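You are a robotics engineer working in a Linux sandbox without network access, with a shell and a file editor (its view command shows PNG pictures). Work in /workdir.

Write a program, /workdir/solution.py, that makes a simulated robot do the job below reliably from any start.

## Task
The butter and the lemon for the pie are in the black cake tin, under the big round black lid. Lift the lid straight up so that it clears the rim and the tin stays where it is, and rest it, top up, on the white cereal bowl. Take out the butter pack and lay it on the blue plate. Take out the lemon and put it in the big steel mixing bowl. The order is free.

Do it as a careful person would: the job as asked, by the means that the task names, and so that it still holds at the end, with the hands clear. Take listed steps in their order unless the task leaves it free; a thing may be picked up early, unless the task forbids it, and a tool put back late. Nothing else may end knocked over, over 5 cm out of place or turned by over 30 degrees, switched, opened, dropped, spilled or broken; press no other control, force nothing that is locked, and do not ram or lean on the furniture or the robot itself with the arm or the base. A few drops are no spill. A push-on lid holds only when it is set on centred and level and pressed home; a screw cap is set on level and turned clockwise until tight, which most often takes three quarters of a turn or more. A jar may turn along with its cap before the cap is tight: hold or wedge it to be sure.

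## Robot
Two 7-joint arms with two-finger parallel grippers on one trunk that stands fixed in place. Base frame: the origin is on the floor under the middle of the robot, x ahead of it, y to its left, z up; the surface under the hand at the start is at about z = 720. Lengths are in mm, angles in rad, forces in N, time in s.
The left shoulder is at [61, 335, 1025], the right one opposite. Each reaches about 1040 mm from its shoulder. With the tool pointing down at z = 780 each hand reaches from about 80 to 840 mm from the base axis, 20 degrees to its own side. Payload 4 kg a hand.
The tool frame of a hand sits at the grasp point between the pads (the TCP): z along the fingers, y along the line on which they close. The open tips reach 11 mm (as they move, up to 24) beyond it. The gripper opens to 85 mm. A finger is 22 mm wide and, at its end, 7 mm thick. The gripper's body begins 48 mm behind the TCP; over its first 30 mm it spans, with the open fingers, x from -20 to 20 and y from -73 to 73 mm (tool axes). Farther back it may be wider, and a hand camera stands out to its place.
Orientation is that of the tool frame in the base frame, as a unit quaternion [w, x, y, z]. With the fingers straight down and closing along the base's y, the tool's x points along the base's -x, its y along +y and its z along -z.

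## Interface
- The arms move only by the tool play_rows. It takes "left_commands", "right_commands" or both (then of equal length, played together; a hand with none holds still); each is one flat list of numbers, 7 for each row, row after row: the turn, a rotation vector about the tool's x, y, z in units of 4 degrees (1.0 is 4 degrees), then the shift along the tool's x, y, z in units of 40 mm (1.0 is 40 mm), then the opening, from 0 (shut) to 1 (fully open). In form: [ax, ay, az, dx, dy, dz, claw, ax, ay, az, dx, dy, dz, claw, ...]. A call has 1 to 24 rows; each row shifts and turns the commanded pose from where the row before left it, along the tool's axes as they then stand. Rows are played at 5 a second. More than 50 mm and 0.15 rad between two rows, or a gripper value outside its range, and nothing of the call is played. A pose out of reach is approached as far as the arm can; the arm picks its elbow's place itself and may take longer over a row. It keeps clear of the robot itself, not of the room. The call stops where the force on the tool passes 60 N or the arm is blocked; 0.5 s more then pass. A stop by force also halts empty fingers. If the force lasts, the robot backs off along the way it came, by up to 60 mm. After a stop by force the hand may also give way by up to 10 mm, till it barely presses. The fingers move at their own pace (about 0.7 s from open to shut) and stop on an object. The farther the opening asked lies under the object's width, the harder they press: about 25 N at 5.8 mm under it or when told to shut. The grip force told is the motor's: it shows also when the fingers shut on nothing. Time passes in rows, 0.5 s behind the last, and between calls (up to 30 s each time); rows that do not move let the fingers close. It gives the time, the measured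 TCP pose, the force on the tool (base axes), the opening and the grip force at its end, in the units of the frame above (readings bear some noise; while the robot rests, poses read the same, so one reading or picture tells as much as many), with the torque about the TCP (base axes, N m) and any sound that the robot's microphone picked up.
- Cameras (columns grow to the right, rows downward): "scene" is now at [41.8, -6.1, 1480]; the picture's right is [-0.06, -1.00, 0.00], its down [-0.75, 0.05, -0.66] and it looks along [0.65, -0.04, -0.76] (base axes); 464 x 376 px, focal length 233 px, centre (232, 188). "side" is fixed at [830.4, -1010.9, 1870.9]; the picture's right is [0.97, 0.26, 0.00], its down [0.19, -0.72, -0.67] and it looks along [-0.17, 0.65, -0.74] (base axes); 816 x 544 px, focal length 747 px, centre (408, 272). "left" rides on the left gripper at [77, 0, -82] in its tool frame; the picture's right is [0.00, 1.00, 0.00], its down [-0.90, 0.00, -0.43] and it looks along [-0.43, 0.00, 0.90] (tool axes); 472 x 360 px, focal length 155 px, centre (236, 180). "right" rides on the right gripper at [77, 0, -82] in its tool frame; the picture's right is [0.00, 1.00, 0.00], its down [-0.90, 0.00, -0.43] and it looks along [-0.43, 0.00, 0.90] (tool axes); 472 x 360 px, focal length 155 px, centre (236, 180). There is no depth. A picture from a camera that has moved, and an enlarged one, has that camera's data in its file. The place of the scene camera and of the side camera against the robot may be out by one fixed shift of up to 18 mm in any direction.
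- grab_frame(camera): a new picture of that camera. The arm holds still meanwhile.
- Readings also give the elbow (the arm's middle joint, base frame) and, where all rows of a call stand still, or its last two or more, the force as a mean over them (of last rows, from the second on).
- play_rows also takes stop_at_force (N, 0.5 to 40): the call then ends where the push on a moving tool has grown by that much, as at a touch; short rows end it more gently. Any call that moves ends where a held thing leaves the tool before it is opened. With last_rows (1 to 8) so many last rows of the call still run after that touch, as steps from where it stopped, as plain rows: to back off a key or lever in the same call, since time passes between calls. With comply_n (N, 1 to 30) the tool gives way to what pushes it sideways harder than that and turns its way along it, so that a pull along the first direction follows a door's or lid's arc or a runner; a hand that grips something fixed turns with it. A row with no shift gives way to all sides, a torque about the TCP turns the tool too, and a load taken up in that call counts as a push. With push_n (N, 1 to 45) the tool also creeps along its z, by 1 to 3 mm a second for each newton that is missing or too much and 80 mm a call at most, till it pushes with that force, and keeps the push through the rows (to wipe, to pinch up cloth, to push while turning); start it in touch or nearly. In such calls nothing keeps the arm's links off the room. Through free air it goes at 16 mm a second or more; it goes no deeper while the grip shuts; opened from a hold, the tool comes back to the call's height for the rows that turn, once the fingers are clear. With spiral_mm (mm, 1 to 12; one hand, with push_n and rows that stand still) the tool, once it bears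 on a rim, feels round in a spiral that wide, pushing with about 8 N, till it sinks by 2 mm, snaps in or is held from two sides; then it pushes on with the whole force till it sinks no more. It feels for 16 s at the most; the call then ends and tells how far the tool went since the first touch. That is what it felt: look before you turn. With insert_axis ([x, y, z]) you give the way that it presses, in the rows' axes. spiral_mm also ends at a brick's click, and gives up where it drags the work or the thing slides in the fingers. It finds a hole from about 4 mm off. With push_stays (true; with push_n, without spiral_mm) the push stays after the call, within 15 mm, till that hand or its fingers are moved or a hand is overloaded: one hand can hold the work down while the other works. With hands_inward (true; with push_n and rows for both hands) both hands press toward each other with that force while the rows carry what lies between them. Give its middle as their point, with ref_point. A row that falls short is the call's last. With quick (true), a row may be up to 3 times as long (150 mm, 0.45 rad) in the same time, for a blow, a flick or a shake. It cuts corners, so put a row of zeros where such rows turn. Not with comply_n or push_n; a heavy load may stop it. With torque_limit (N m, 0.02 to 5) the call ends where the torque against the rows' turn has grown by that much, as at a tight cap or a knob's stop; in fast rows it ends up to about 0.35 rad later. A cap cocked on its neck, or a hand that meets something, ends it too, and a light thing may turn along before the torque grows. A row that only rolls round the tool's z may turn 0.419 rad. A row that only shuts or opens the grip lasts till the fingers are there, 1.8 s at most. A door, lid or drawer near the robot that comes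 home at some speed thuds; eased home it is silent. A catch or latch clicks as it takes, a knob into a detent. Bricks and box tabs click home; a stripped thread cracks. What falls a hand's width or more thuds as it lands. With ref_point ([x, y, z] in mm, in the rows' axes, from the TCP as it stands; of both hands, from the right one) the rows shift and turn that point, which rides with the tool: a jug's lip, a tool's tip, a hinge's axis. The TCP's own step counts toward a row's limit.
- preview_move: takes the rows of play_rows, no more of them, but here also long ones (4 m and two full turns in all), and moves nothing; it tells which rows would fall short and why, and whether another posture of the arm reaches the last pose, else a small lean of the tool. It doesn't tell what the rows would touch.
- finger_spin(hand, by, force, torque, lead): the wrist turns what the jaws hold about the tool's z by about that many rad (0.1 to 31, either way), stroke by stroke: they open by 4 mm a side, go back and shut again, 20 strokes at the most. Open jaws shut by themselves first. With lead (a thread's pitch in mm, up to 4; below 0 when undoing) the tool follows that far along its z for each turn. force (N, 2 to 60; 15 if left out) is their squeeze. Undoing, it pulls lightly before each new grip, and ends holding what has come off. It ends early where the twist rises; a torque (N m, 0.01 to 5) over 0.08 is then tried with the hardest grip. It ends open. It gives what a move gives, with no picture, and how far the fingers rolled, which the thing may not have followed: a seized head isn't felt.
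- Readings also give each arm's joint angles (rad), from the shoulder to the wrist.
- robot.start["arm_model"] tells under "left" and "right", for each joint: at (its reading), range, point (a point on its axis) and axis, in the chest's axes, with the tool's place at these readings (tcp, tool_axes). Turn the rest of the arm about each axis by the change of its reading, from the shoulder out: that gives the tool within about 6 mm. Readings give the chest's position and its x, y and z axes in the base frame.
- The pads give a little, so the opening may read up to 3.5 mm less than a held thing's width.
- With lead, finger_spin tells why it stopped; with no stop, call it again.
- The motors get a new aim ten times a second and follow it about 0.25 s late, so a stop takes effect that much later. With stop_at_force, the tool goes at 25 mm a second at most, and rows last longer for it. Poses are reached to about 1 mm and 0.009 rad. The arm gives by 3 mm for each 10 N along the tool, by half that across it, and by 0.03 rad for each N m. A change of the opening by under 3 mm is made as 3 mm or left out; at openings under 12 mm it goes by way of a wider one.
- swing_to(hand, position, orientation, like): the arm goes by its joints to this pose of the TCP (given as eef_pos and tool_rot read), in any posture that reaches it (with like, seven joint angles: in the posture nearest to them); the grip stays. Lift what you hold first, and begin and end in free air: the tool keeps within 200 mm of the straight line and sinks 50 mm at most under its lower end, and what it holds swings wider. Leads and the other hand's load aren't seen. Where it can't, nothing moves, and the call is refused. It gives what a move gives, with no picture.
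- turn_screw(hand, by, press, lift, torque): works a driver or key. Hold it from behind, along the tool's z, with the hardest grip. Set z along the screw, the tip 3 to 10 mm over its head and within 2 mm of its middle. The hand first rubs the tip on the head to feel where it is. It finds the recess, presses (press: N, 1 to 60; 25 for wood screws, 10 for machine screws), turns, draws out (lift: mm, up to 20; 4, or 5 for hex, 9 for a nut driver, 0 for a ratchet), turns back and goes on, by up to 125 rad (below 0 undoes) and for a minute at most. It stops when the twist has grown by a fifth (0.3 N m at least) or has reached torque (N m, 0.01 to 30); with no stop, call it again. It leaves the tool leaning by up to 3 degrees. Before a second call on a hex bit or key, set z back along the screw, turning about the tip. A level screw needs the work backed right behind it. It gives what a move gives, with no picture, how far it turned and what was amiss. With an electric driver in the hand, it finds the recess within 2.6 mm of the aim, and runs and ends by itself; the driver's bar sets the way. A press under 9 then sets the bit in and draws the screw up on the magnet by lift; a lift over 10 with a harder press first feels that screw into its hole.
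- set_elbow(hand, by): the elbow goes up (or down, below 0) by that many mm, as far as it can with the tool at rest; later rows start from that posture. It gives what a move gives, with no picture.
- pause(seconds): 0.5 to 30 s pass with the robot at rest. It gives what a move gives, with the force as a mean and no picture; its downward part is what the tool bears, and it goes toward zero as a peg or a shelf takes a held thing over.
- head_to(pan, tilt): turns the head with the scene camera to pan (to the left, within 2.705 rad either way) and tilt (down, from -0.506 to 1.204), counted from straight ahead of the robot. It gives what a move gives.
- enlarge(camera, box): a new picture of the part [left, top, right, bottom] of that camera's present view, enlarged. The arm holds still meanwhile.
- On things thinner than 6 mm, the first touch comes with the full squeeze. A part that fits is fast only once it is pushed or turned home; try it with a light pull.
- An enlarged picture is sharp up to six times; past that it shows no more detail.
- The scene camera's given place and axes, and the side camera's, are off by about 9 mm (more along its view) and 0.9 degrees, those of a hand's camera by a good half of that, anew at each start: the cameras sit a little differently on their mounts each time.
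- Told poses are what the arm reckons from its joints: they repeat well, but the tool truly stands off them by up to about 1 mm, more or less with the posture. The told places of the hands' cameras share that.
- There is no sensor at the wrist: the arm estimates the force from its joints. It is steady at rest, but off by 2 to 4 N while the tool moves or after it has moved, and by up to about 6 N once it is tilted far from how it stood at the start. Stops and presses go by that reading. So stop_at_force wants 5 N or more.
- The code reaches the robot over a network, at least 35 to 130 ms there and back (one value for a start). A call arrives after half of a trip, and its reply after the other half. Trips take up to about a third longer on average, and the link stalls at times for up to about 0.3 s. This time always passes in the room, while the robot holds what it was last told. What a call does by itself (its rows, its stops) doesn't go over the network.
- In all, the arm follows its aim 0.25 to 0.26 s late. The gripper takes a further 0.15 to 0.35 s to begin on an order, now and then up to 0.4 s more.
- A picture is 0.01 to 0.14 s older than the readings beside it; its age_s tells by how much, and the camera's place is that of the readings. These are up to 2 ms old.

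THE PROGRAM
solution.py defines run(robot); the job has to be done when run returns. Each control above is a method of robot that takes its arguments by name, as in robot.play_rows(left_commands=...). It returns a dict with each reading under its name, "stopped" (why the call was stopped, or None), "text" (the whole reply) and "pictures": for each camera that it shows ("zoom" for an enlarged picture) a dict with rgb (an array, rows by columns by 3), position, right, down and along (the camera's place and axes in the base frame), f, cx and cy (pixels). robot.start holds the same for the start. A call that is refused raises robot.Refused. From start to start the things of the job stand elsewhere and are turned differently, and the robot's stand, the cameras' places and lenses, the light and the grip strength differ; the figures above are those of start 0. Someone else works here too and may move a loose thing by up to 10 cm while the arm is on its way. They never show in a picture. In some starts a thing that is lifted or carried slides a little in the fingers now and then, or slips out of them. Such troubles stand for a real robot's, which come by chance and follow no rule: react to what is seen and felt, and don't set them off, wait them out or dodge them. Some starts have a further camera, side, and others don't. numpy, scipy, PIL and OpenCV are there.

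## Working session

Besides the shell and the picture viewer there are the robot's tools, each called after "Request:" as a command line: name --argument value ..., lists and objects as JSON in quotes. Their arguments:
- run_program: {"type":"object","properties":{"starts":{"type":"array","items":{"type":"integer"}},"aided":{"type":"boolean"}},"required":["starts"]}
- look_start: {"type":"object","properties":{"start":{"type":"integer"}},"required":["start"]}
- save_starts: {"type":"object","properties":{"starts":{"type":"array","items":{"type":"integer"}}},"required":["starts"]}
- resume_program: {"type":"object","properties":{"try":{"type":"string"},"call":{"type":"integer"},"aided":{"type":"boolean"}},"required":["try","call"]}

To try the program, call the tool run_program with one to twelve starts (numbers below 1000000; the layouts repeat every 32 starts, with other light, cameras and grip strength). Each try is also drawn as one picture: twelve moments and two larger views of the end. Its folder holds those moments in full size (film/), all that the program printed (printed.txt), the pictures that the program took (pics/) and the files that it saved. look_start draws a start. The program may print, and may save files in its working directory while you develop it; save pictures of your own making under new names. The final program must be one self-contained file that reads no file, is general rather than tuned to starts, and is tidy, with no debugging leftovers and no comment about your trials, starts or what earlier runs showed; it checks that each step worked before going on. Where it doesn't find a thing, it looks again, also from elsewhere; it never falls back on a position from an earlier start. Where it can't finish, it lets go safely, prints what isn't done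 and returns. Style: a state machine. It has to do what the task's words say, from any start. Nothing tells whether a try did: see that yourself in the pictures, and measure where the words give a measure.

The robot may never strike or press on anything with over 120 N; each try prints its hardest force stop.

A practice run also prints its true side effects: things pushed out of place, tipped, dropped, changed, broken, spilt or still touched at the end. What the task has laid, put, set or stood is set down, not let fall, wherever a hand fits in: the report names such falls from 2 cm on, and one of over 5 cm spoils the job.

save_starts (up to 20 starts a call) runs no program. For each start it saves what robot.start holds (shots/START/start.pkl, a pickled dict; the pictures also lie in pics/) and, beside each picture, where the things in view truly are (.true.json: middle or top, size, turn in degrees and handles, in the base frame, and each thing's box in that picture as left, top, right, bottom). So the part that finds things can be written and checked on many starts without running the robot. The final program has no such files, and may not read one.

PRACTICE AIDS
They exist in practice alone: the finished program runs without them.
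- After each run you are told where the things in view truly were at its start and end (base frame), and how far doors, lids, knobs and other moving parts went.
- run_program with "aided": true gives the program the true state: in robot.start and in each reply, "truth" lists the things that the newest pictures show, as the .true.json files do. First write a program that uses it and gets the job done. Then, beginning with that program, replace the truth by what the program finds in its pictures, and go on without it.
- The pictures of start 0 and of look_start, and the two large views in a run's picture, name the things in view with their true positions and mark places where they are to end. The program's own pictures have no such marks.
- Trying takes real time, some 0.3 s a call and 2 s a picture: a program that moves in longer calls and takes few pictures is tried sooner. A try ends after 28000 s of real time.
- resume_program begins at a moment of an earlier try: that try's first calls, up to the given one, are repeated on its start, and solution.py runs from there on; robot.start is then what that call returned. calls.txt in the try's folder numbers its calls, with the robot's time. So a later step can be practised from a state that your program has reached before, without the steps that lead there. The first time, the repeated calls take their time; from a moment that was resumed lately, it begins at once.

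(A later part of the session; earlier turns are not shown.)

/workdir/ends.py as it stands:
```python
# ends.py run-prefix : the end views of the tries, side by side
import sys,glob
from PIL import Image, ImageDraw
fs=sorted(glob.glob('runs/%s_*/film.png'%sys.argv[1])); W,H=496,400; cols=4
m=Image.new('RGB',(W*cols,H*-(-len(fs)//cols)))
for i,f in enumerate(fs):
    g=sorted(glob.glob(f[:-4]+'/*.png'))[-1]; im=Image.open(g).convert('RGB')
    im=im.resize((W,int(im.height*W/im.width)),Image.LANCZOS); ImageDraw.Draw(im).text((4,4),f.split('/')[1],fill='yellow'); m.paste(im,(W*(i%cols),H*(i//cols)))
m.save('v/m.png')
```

Request:
run_program --starts '[321,322,328,332,334,336,339,347,812331,431903,90217,655370]'

```text
start 321: the program ran to its end; ended at 291 s after 183 calls; force stops 0; side effects: none; picture: runs/062_start321/film.png
truly, at the start (base frame, mm): pail lid middle [500.0, 100.0, 811.0], turned -90.0 degrees; cereal bowl middle [417.0, -190.0, 754.0], turned 17.0 degrees; side plate middle [760.0, 150.0, 730.0], turned -90.0 degrees; steel mixing bowl middle [837.0, -189.0, 782.0], turned 124.0 degrees; cake tin middle [500.0, 100.0, 757.0], turned -90.0 degrees
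truly, at the end (base frame, mm): pail lid middle [415.0, -191.0, 804.0], turned -87.0 degrees; cereal bowl middle [417.0, -190.0, 754.0], turned 17.0 degrees; butter pack middle [763.0, 149.0, 746.0], turned -10.0 degrees; side plate middle [760.0, 150.0, 730.0], turned -90.0 degrees; lemon middle [848.0, -191.0, 752.0]; steel mixing bowl middle [837.0, -189.0, 782.0], turned 124.0 degrees
put_item: a hand did not get to its place: stopped in row 7 (left hand): the held thing left the tool; the commanded pose is now the measured one
Done.

start 322: the program ran to its end; ended at 259 s after 171 calls; force stops 0; side effects: none; picture: runs/062_start322/film.png
truly, at the start (base frame, mm): pail lid middle [350.0, 150.0, 811.0], turned -90.0 degrees; cereal bowl middle [302.0, -238.0, 754.0], turned -16.0 degrees; side plate middle [610.0, 200.0, 730.0], turned -90.0 degrees; steel mixing bowl middle [852.0, -138.0, 782.0], turned 175.0 degrees; cake tin middle [350.0, 150.0, 757.0], turned -90.0 degrees; pastry brush middle [760.0, 320.0, 726.0], turned -87.0 degrees
truly, at the end (base frame, mm): pail lid middle [302.0, -239.0, 804.0], turned -90.0 degrees; cereal bowl middle [302.0, -238.0, 754.0], turned -16.0 degrees; butter pack middle [612.0, 200.0, 746.0], turned -10.0 degrees; side plate middle [610.0, 200.0, 730.0], turned -90.0 degrees; lemon middle [871.0, -136.0, 752.0]; steel mixing bowl middle [852.0, -138.0, 782.0], turned 175.0 degrees; cake tin middle [350.0, 150.0, 757.0], turned -90.0 degrees
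Done.

start 328: the program ran to its end; ended at 265 s after 162 calls; force stops 0; side effects: none; picture: runs/062_start328/film.png
truly, at the start (base frame, mm): pail lid middle [500.0, 100.0, 811.0], turned -90.0 degrees; cereal bowl middle [437.0, -223.0, 754.0], turned 136.0 degrees; side plate middle [752.0, 118.0, 730.0], turned 15.0 degrees; steel mixing bowl middle [911.0, -164.0, 782.0], turned 92.0 degrees; cake tin middle [500.0, 100.0, 757.0], turned -90.0 degrees
truly, at the end (base frame, mm): pail lid middle [436.0, -224.0, 804.0], turned -89.0 degrees; cereal bowl middle [437.0, -223.0, 754.0], turned 136.0 degrees; butter pack middle [753.0, 118.0, 746.0], turned -20.0 degrees; side plate middle [752.0, 118.0, 730.0], turned 15.0 degrees; lemon middle [937.0, -159.0, 752.0]; steel mixing bowl middle [911.0, -164.0, 782.0], turned 92.0 degrees
Done.

start 332: the program ran to its end; ended at 259 s after 162 calls; force stops 0; side effects: none; picture: runs/062_start332/film.png
truly, at the start (base frame, mm): pail lid middle [550.0, 150.0, 811.0], turned -90.0 degrees; cereal bowl middle [491.0, -233.0, 754.0], turned 89.0 degrees; side plate middle [768.0, 140.0, 730.0], turned 180.0 degrees; steel mixing bowl middle [756.0, -147.0, 782.0], turned -101.0 degrees; cake tin middle [550.0, 150.0, 757.0], turned -90.0 degrees
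truly, at the end (base frame, mm): pail lid middle [489.0, -233.0, 804.0], turned -90.0 degrees; cereal bowl middle [491.0, -233.0, 754.0], turned 89.0 degrees; butter pack middle [769.0, 140.0, 746.0], turned -10.0 degrees; side plate middle [768.0, 140.0, 730.0], turned 180.0 degrees; lemon middle [772.0, -142.0, 752.0]; steel mixing bowl middle [756.0, -147.0, 782.0], turned -101.0 degrees; cake tin middle [550.0, 150.0, 757.0], turned -90.0 degrees
Done.

start 334: the program ran to its end; ended at 262 s after 161 calls; force stops 0; side effects: none; picture: runs/062_start334/film.png
truly, at the start (base frame, mm): pail lid middle [500.0, 100.0, 811.0], turned -90.0 degrees; cereal bowl middle [622.0, -239.0, 754.0], turned 147.0 degrees; side plate middle [742.0, 103.0, 730.0], turned -1.0 degrees; steel mixing bowl middle [927.0, -204.0, 782.0], turned 30.0 degrees; cake tin middle [500.0, 100.0, 757.0], turned -90.0 degrees
truly, at the end (base frame, mm): pail lid middle [620.0, -239.0, 804.0], turned -90.0 degrees; cereal bowl middle [622.0, -239.0, 754.0], turned 147.0 degrees; butter pack middle [745.0, 101.0, 746.0], turned -20.0 degrees; side plate middle [742.0, 103.0, 730.0], turned -1.0 degrees; lemon middle [960.0, -201.0, 752.0]; steel mixing bowl middle [927.0, -204.0, 782.0], turned 30.0 degrees
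Done.

start 336: the program ran to its end; ended at 286 s after 185 calls; force stops 0; side effects: none; picture: runs/062_start336/film.png
truly, at the start (base frame, mm): pail lid middle [500.0, 100.0, 811.0], turned -90.0 degrees; cereal bowl middle [536.0, -270.0, 754.0], turned 164.0 degrees; side plate middle [750.0, 188.0, 730.0], turned -1.0 degrees; steel mixing bowl middle [851.0, -156.0, 782.0], turned -27.0 degrees; cake tin middle [500.0, 100.0, 757.0], turned -90.0 degrees
truly, at the end (base frame, mm): pail lid middle [536.0, -273.0, 804.0], turned -90.0 degrees; cereal bowl middle [536.0, -270.0, 754.0], turned 164.0 degrees; butter pack middle [752.0, 187.0, 746.0], turned -10.0 degrees; side plate middle [750.0, 188.0, 730.0], turned -1.0 degrees; lemon middle [854.0, -154.0, 752.0]; steel mixing bowl middle [851.0, -156.0, 782.0], turned -27.0 degrees
put_item: a hand did not get to its place: stopped in row 6 (left hand): the held thing left the tool; the commanded pose is now the measured one
Done.

start 339: the program ran to its end; ended at 290 s after 183 calls; force stops 0; side effects: none; picture: runs/062_start339/film.png
truly, at the start (base frame, mm): pail lid middle [500.0, 100.0, 811.0], turned -90.0 degrees; cereal bowl middle [425.0, -262.0, 754.0], turned -148.0 degrees; side plate middle [756.0, 186.0, 730.0], turned -95.0 degrees; steel mixing bowl middle [1000.0, -194.0, 782.0], turned 170.0 degrees; cake tin middle [500.0, 100.0, 757.0], turned -90.0 degrees
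truly, at the end (base frame, mm): pail lid middle [425.0, -263.0, 804.0], turned -90.0 degrees; cereal bowl middle [425.0, -262.0, 754.0], turned -148.0 degrees; butter pack middle [757.0, 185.0, 746.0], turned -10.0 degrees; side plate middle [756.0, 186.0, 730.0], turned -95.0 degrees; lemon middle [1044.0, -188.0, 756.0]; steel mixing bowl middle [998.0, -194.0, 782.0], turned 170.0 degrees
put_item: a hand did not get to its place: stopped in row 5 (left hand): the held thing left the tool; the commanded pose is now the measured one
Done.

start 347: the program ran to its end; ended at 265 s after 166 calls; force stops 0; side effects: none; picture: runs/062_start347/film.png
truly, at the start (base frame, mm): pail lid middle [500.0, 100.0, 811.0], turned -90.0 degrees; cereal bowl middle [591.0, -225.0, 754.0], turned 179.0 degrees; side plate middle [656.0, 361.0, 730.0], turned 60.0 degrees; steel mixing bowl middle [881.0, -165.0, 782.0], turned 85.0 degrees; cake tin middle [500.0, 100.0, 757.0], turned -90.0 degrees
truly, at the end (base frame, mm): pail lid middle [589.0, -225.0, 804.0], turned -89.0 degrees; cereal bowl middle [591.0, -225.0, 754.0], turned 179.0 degrees; butter pack middle [657.0, 364.0, 746.0], turned 0.0 degrees; side plate middle [656.0, 361.0, 730.0], turned 60.0 degrees; lemon middle [871.0, -166.0, 752.0]; steel mixing bowl middle [881.0, -165.0, 782.0], turned 85.0 degrees
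Done.

start 812331: the program ran to its end; ended at 249 s after 162 calls; force stops 0; side effects: none; picture: runs/062_start812331/film.png
truly, at the start (base frame, mm): pail lid middle [450.0, 100.0, 811.0], turned -90.0 degrees; cereal bowl middle [428.0, -129.0, 754.0], turned 142.0 degrees; side plate middle [710.0, 150.0, 730.0], turned -90.0 degrees; steel mixing bowl middle [806.0, -142.0, 782.0], turned -30.0 degrees; cake tin middle [450.0, 100.0, 757.0], turned -90.0 degrees
truly, at the end (base frame, mm): pail lid middle [428.0, -129.0, 804.0], turned -27.0 degrees; cereal bowl middle [428.0, -129.0, 754.0], turned 142.0 degrees; butter pack middle [713.0, 154.0, 746.0], turned -19.0 degrees; side plate middle [710.0, 150.0, 730.0], turned -90.0 degrees; lemon middle [820.0, -138.0, 752.0]; steel mixing bowl middle [806.0, -142.0, 782.0], turned -30.0 degrees; cake tin middle [450.0, 100.0, 757.0], turned -90.0 degrees
Done.

start 431903: the program ran to its end; ended at 260 s after 161 calls; force stops 0; side effects: none; picture: runs/062_start431903/film.png
truly, at the start (base frame, mm): pail lid middle [550.0, 150.0, 811.0], turned -90.0 degrees; cereal bowl middle [559.0, -99.0, 754.0], turned -65.0 degrees; side plate middle [810.0, 200.0, 730.0], turned -90.0 degrees; steel mixing bowl middle [955.0, -175.0, 782.0], turned -140.0 degrees; cake tin middle [550.0, 150.0, 757.0], turned -90.0 degrees
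truly, at the end (base frame, mm): pail lid middle [561.0, -107.0, 804.0], turned -86.0 degrees; cereal bowl middle [559.0, -99.0, 754.0], turned -65.0 degrees; butter pack middle [814.0, 197.0, 746.0], turned -10.0 degrees; side plate middle [810.0, 200.0, 730.0], turned -90.0 degrees; lemon middle [998.0, -167.0, 756.0]; steel mixing bowl middle [955.0, -175.0, 782.0], turned -140.0 degrees
Done.

start 90217: the program ran to its end; ended at 253 s after 162 calls; force stops 0; side effects: none; picture: runs/062_start90217/film.png
truly, at the start (base frame, mm): pail lid middle [550.0, 100.0, 811.0], turned -90.0 degrees; cereal bowl middle [574.0, -143.0, 754.0], turned 149.0 degrees; side plate middle [788.0, 245.0, 730.0], turned 4.0 degrees; steel mixing bowl middle [961.0, -129.0, 782.0], turned 21.0 degrees; cake tin middle [550.0, 100.0, 757.0], turned -90.0 degrees
truly, at the end (base frame, mm): pail lid middle [574.0, -154.0, 804.0], turned -84.0 degrees; cereal bowl middle [574.0, -143.0, 754.0], turned 149.0 degrees; butter pack middle [791.0, 245.0, 746.0], turned -11.0 degrees; side plate middle [788.0, 245.0, 730.0], turned 4.0 degrees; lemon middle [1005.0, -116.0, 756.0]; steel mixing bowl middle [961.0, -129.0, 782.0], turned 21.0 degrees
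Done.

start 655370: the program ran to its end; ended at 261 s after 164 calls; force stops 0; side effects: none; picture: runs/062_start655370/film.png
truly, at the start (base frame, mm): pail lid middle [500.0, 100.0, 811.0], turned -90.0 degrees; cereal bowl middle [728.0, -134.0, 754.0], turned 171.0 degrees; side plate middle [709.0, 380.0, 730.0], turned 31.0 degrees; steel mixing bowl middle [991.0, -135.0, 782.0], turned 101.0 degrees; cake tin middle [500.0, 100.0, 757.0], turned -90.0 degrees
truly, at the end (base frame, mm): pail lid middle [725.0, -136.0, 804.0], turned -90.0 degrees; cereal bowl middle [728.0, -134.0, 754.0], turned 171.0 degrees; butter pack middle [712.0, 380.0, 746.0], turned -2.0 degrees; side plate middle [709.0, 380.0, 730.0], turned 31.0 degrees; lemon middle [1030.0, -133.0, 755.0]; steel mixing bowl middle [986.0, -136.0, 782.0], turned 101.0 degrees
Done.
```

```bash
cd /workdir && sed -i 's/W,H=496,400; cols=4/W,H=400,250; cols=5/' ends.py && python3 ends.py '06[12]'; sed -n 85,125p runs/061_start344/calls.txt | tr '\n' ';'
```

```text
85 126.0 s grab_frame;86 129.0 s play_rows;87 131.3 s play_rows;88 133.0 s play_rows;89 134.6 s pause;90 136.6 s play_rows;91 137.6 s pause;92 137.7 s grab_frame;93 137.9 s enlarge;94 142.8 s play_rows;95 143.9 s pause;96 144.0 s grab_frame;97 149.2 s play_rows;98 150.3 s pause;99 150.4 s grab_frame;100 150.6 s enlarge;101 152.5 s play_rows;102 155.5 s play_rows;103 157.5 s play_rows;104 159.6 s play_rows;105 160.7 s pause;106 160.8 s grab_frame;107 160.9 s preview_move;108 164.1 s play_rows;109 167.1 s play_rows;110 170.5 s play_rows;111 173.8 s play_rows;112 174.8 s pause;113 174.9 s grab_frame;114 176.3 s play_rows;115 177.3 s play_rows;116 178.4 s pause;117 178.5 s grab_frame;118 181.9 s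 play_rows;119 184.3 s play_rows;120 186.1 s play_rows;121 187.6 s pause;122 188.4 s play_rows;123 190.7 s play_rows;124 192.3 s play_rows;125 193.7 s play_rows;
```

View /workdir/v/m.png

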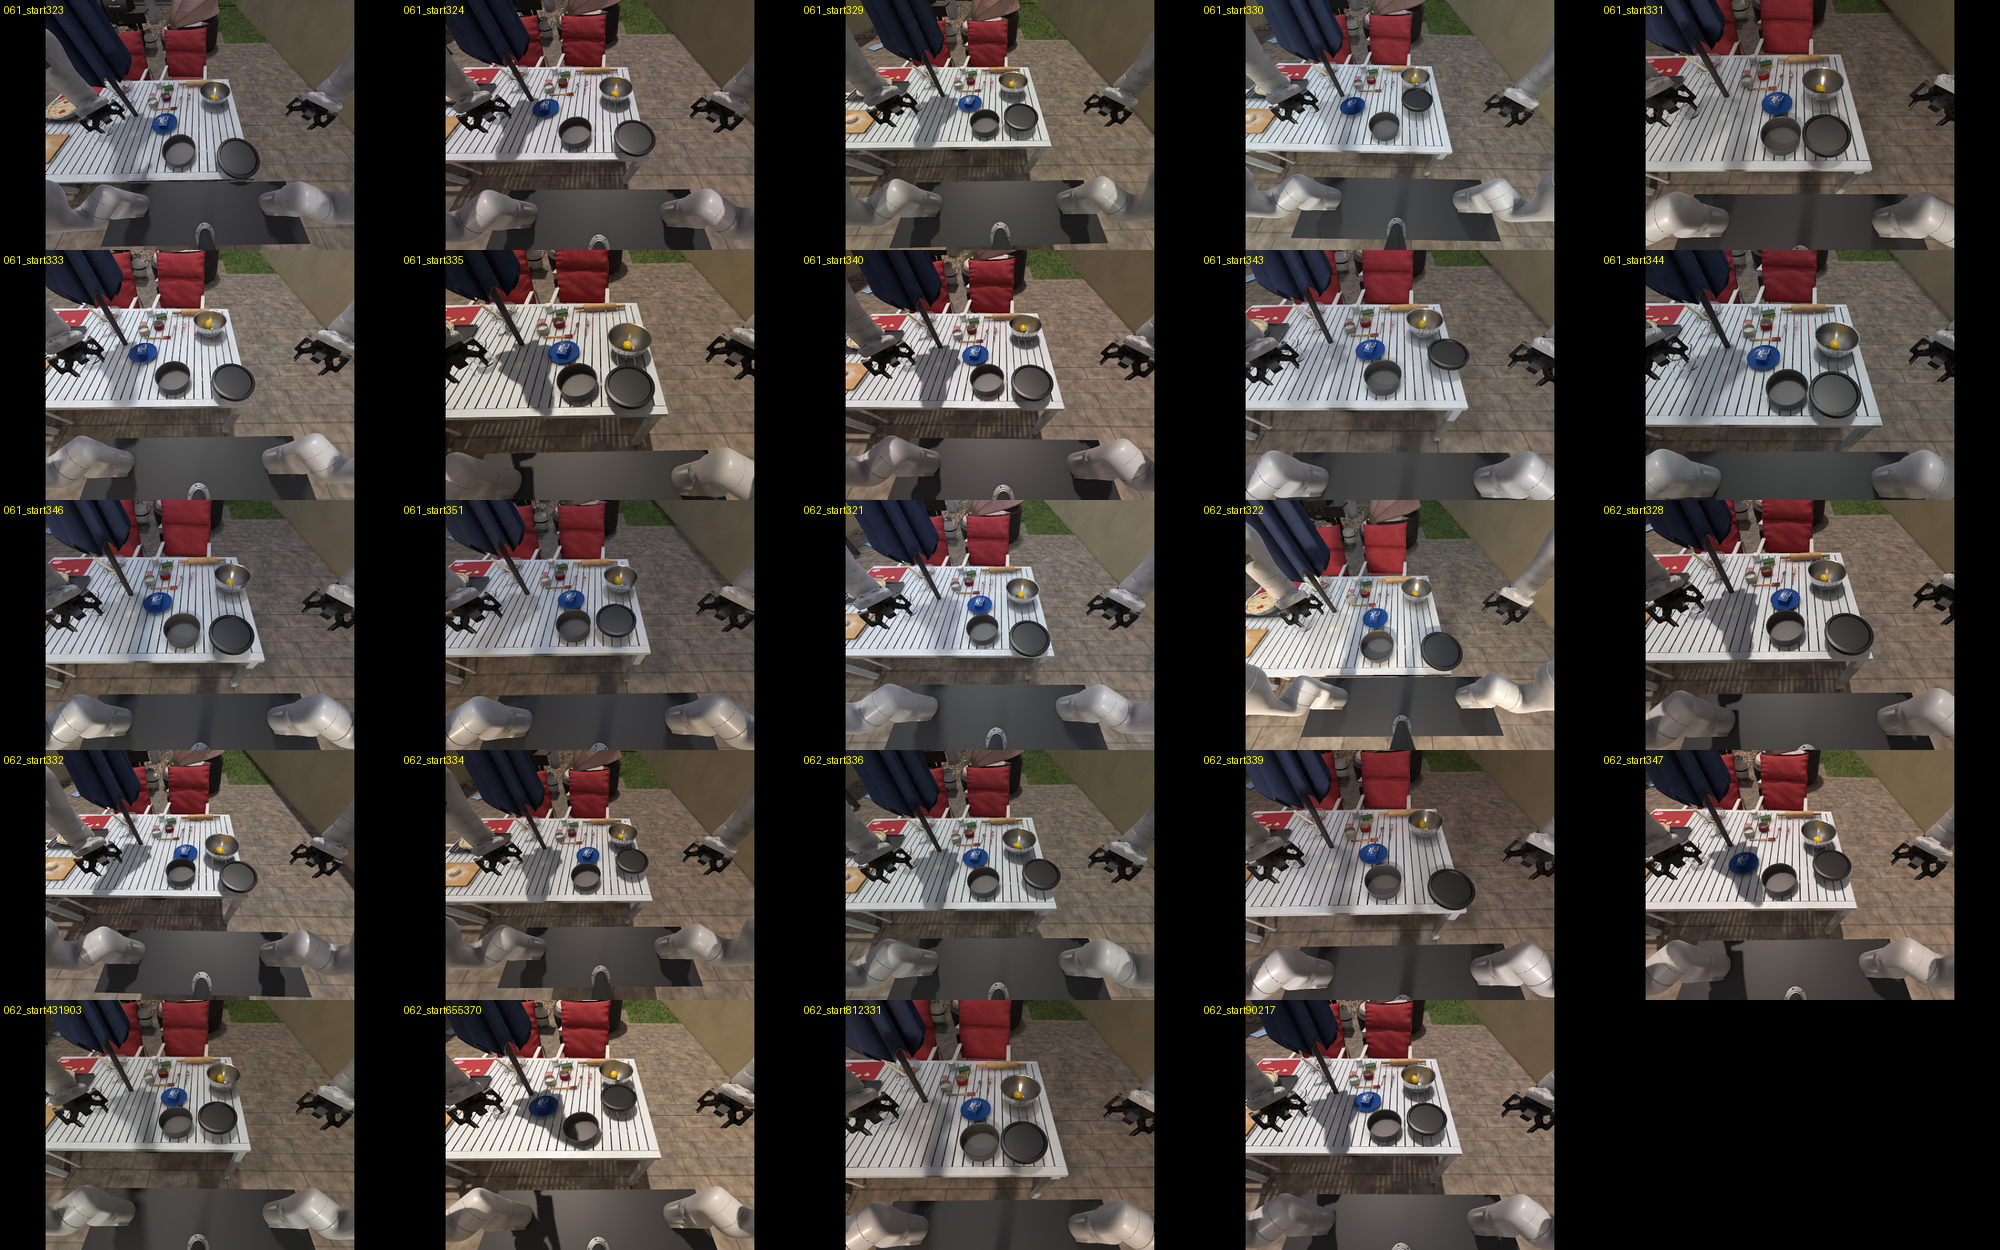

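View /workdir/runs/061_start344/film.png

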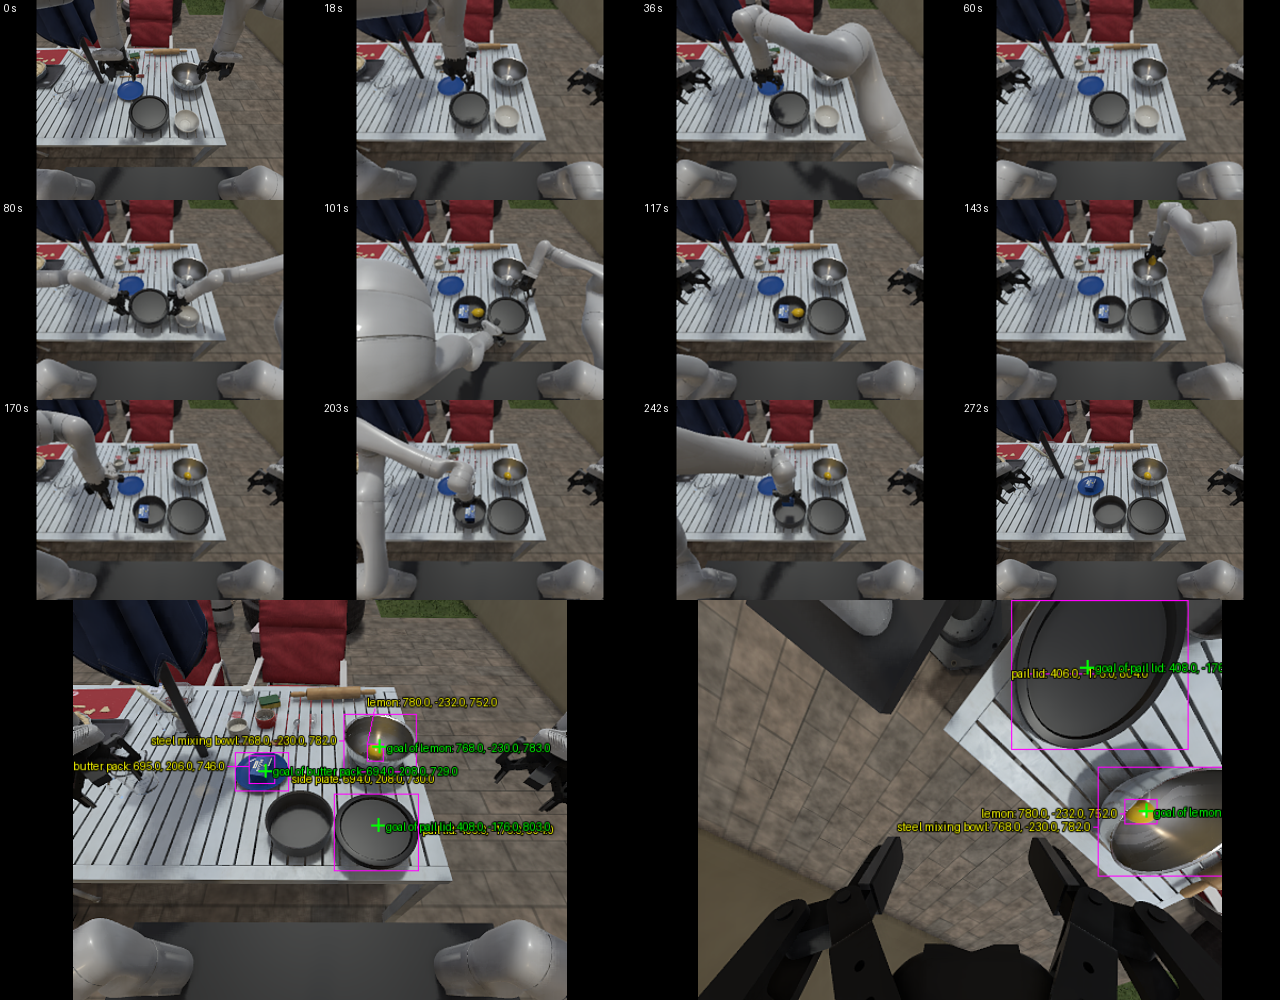

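```bash
cd /workdir && cmp solution.py v/solution_060.py && echo same && wc -l solution.py && python3 -m py_compile solution.py && echo compiles && grep -nE "open\(|truth|pickle|imwrite|\.save\(|start [0-9]|trial|debug" solution.py; grep -n "^import\|^from" solution.py; sed -n 1,40p solution.py; ls -d */ | head -50
```

```text
same
1508 solution.py
compiles
10:import itertools
11:from collections import Counter, namedtuple
13:import cv2
14:import numpy as np
15:from numpy.linalg import norm
16:from scipy import ndimage, signal
17:from scipy.optimize import least_squares
18:from scipy.spatial.transform import Rotation
"""Lift the lid off the cake tin onto the cereal bowl, then put the lemon into the steel
bowl and the butter on the blue plate.

The lid is carried by both hands, cradled on their open fingers. The scene camera finds
things roughly; the hand cameras, calibrated against the lid, measure them.
Lengths are in mm and angles in rad, in the base frame. A hand pose is the vector
[x, y, z, yaw, lean_x, lean_y]: the yaw of the camera's side of the hand, and the
direction and angle by which the fingers lean from straight down.
"""
import itertools
from collections import Counter, namedtuple

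import cv2
import numpy as np
from numpy.linalg import norm
from scipy import ndimage, signal
from scipy.optimize import least_squares
from scipy.spatial.transform import Rotation

HANDS = ("left", "right")
UP = np.array([0.0, 0.0, 1.0])
TABLE = 720.0
TRAVEL_Z = 920.0            # a hand and its load pass over everything at this height
deg = np.radians


class Trouble(Exception):
    """A step did not work out."""


def unit(angle):
    return np.array([np.cos(angle), np.sin(angle)])


def bearing(vector):
    return np.arctan2(vector[1], vector[0])


def distance(a, b):
    """Horizontal distance."""
__pycache__/
pics/
runs/
shots/
src/
src_054/
start0/
v/
```

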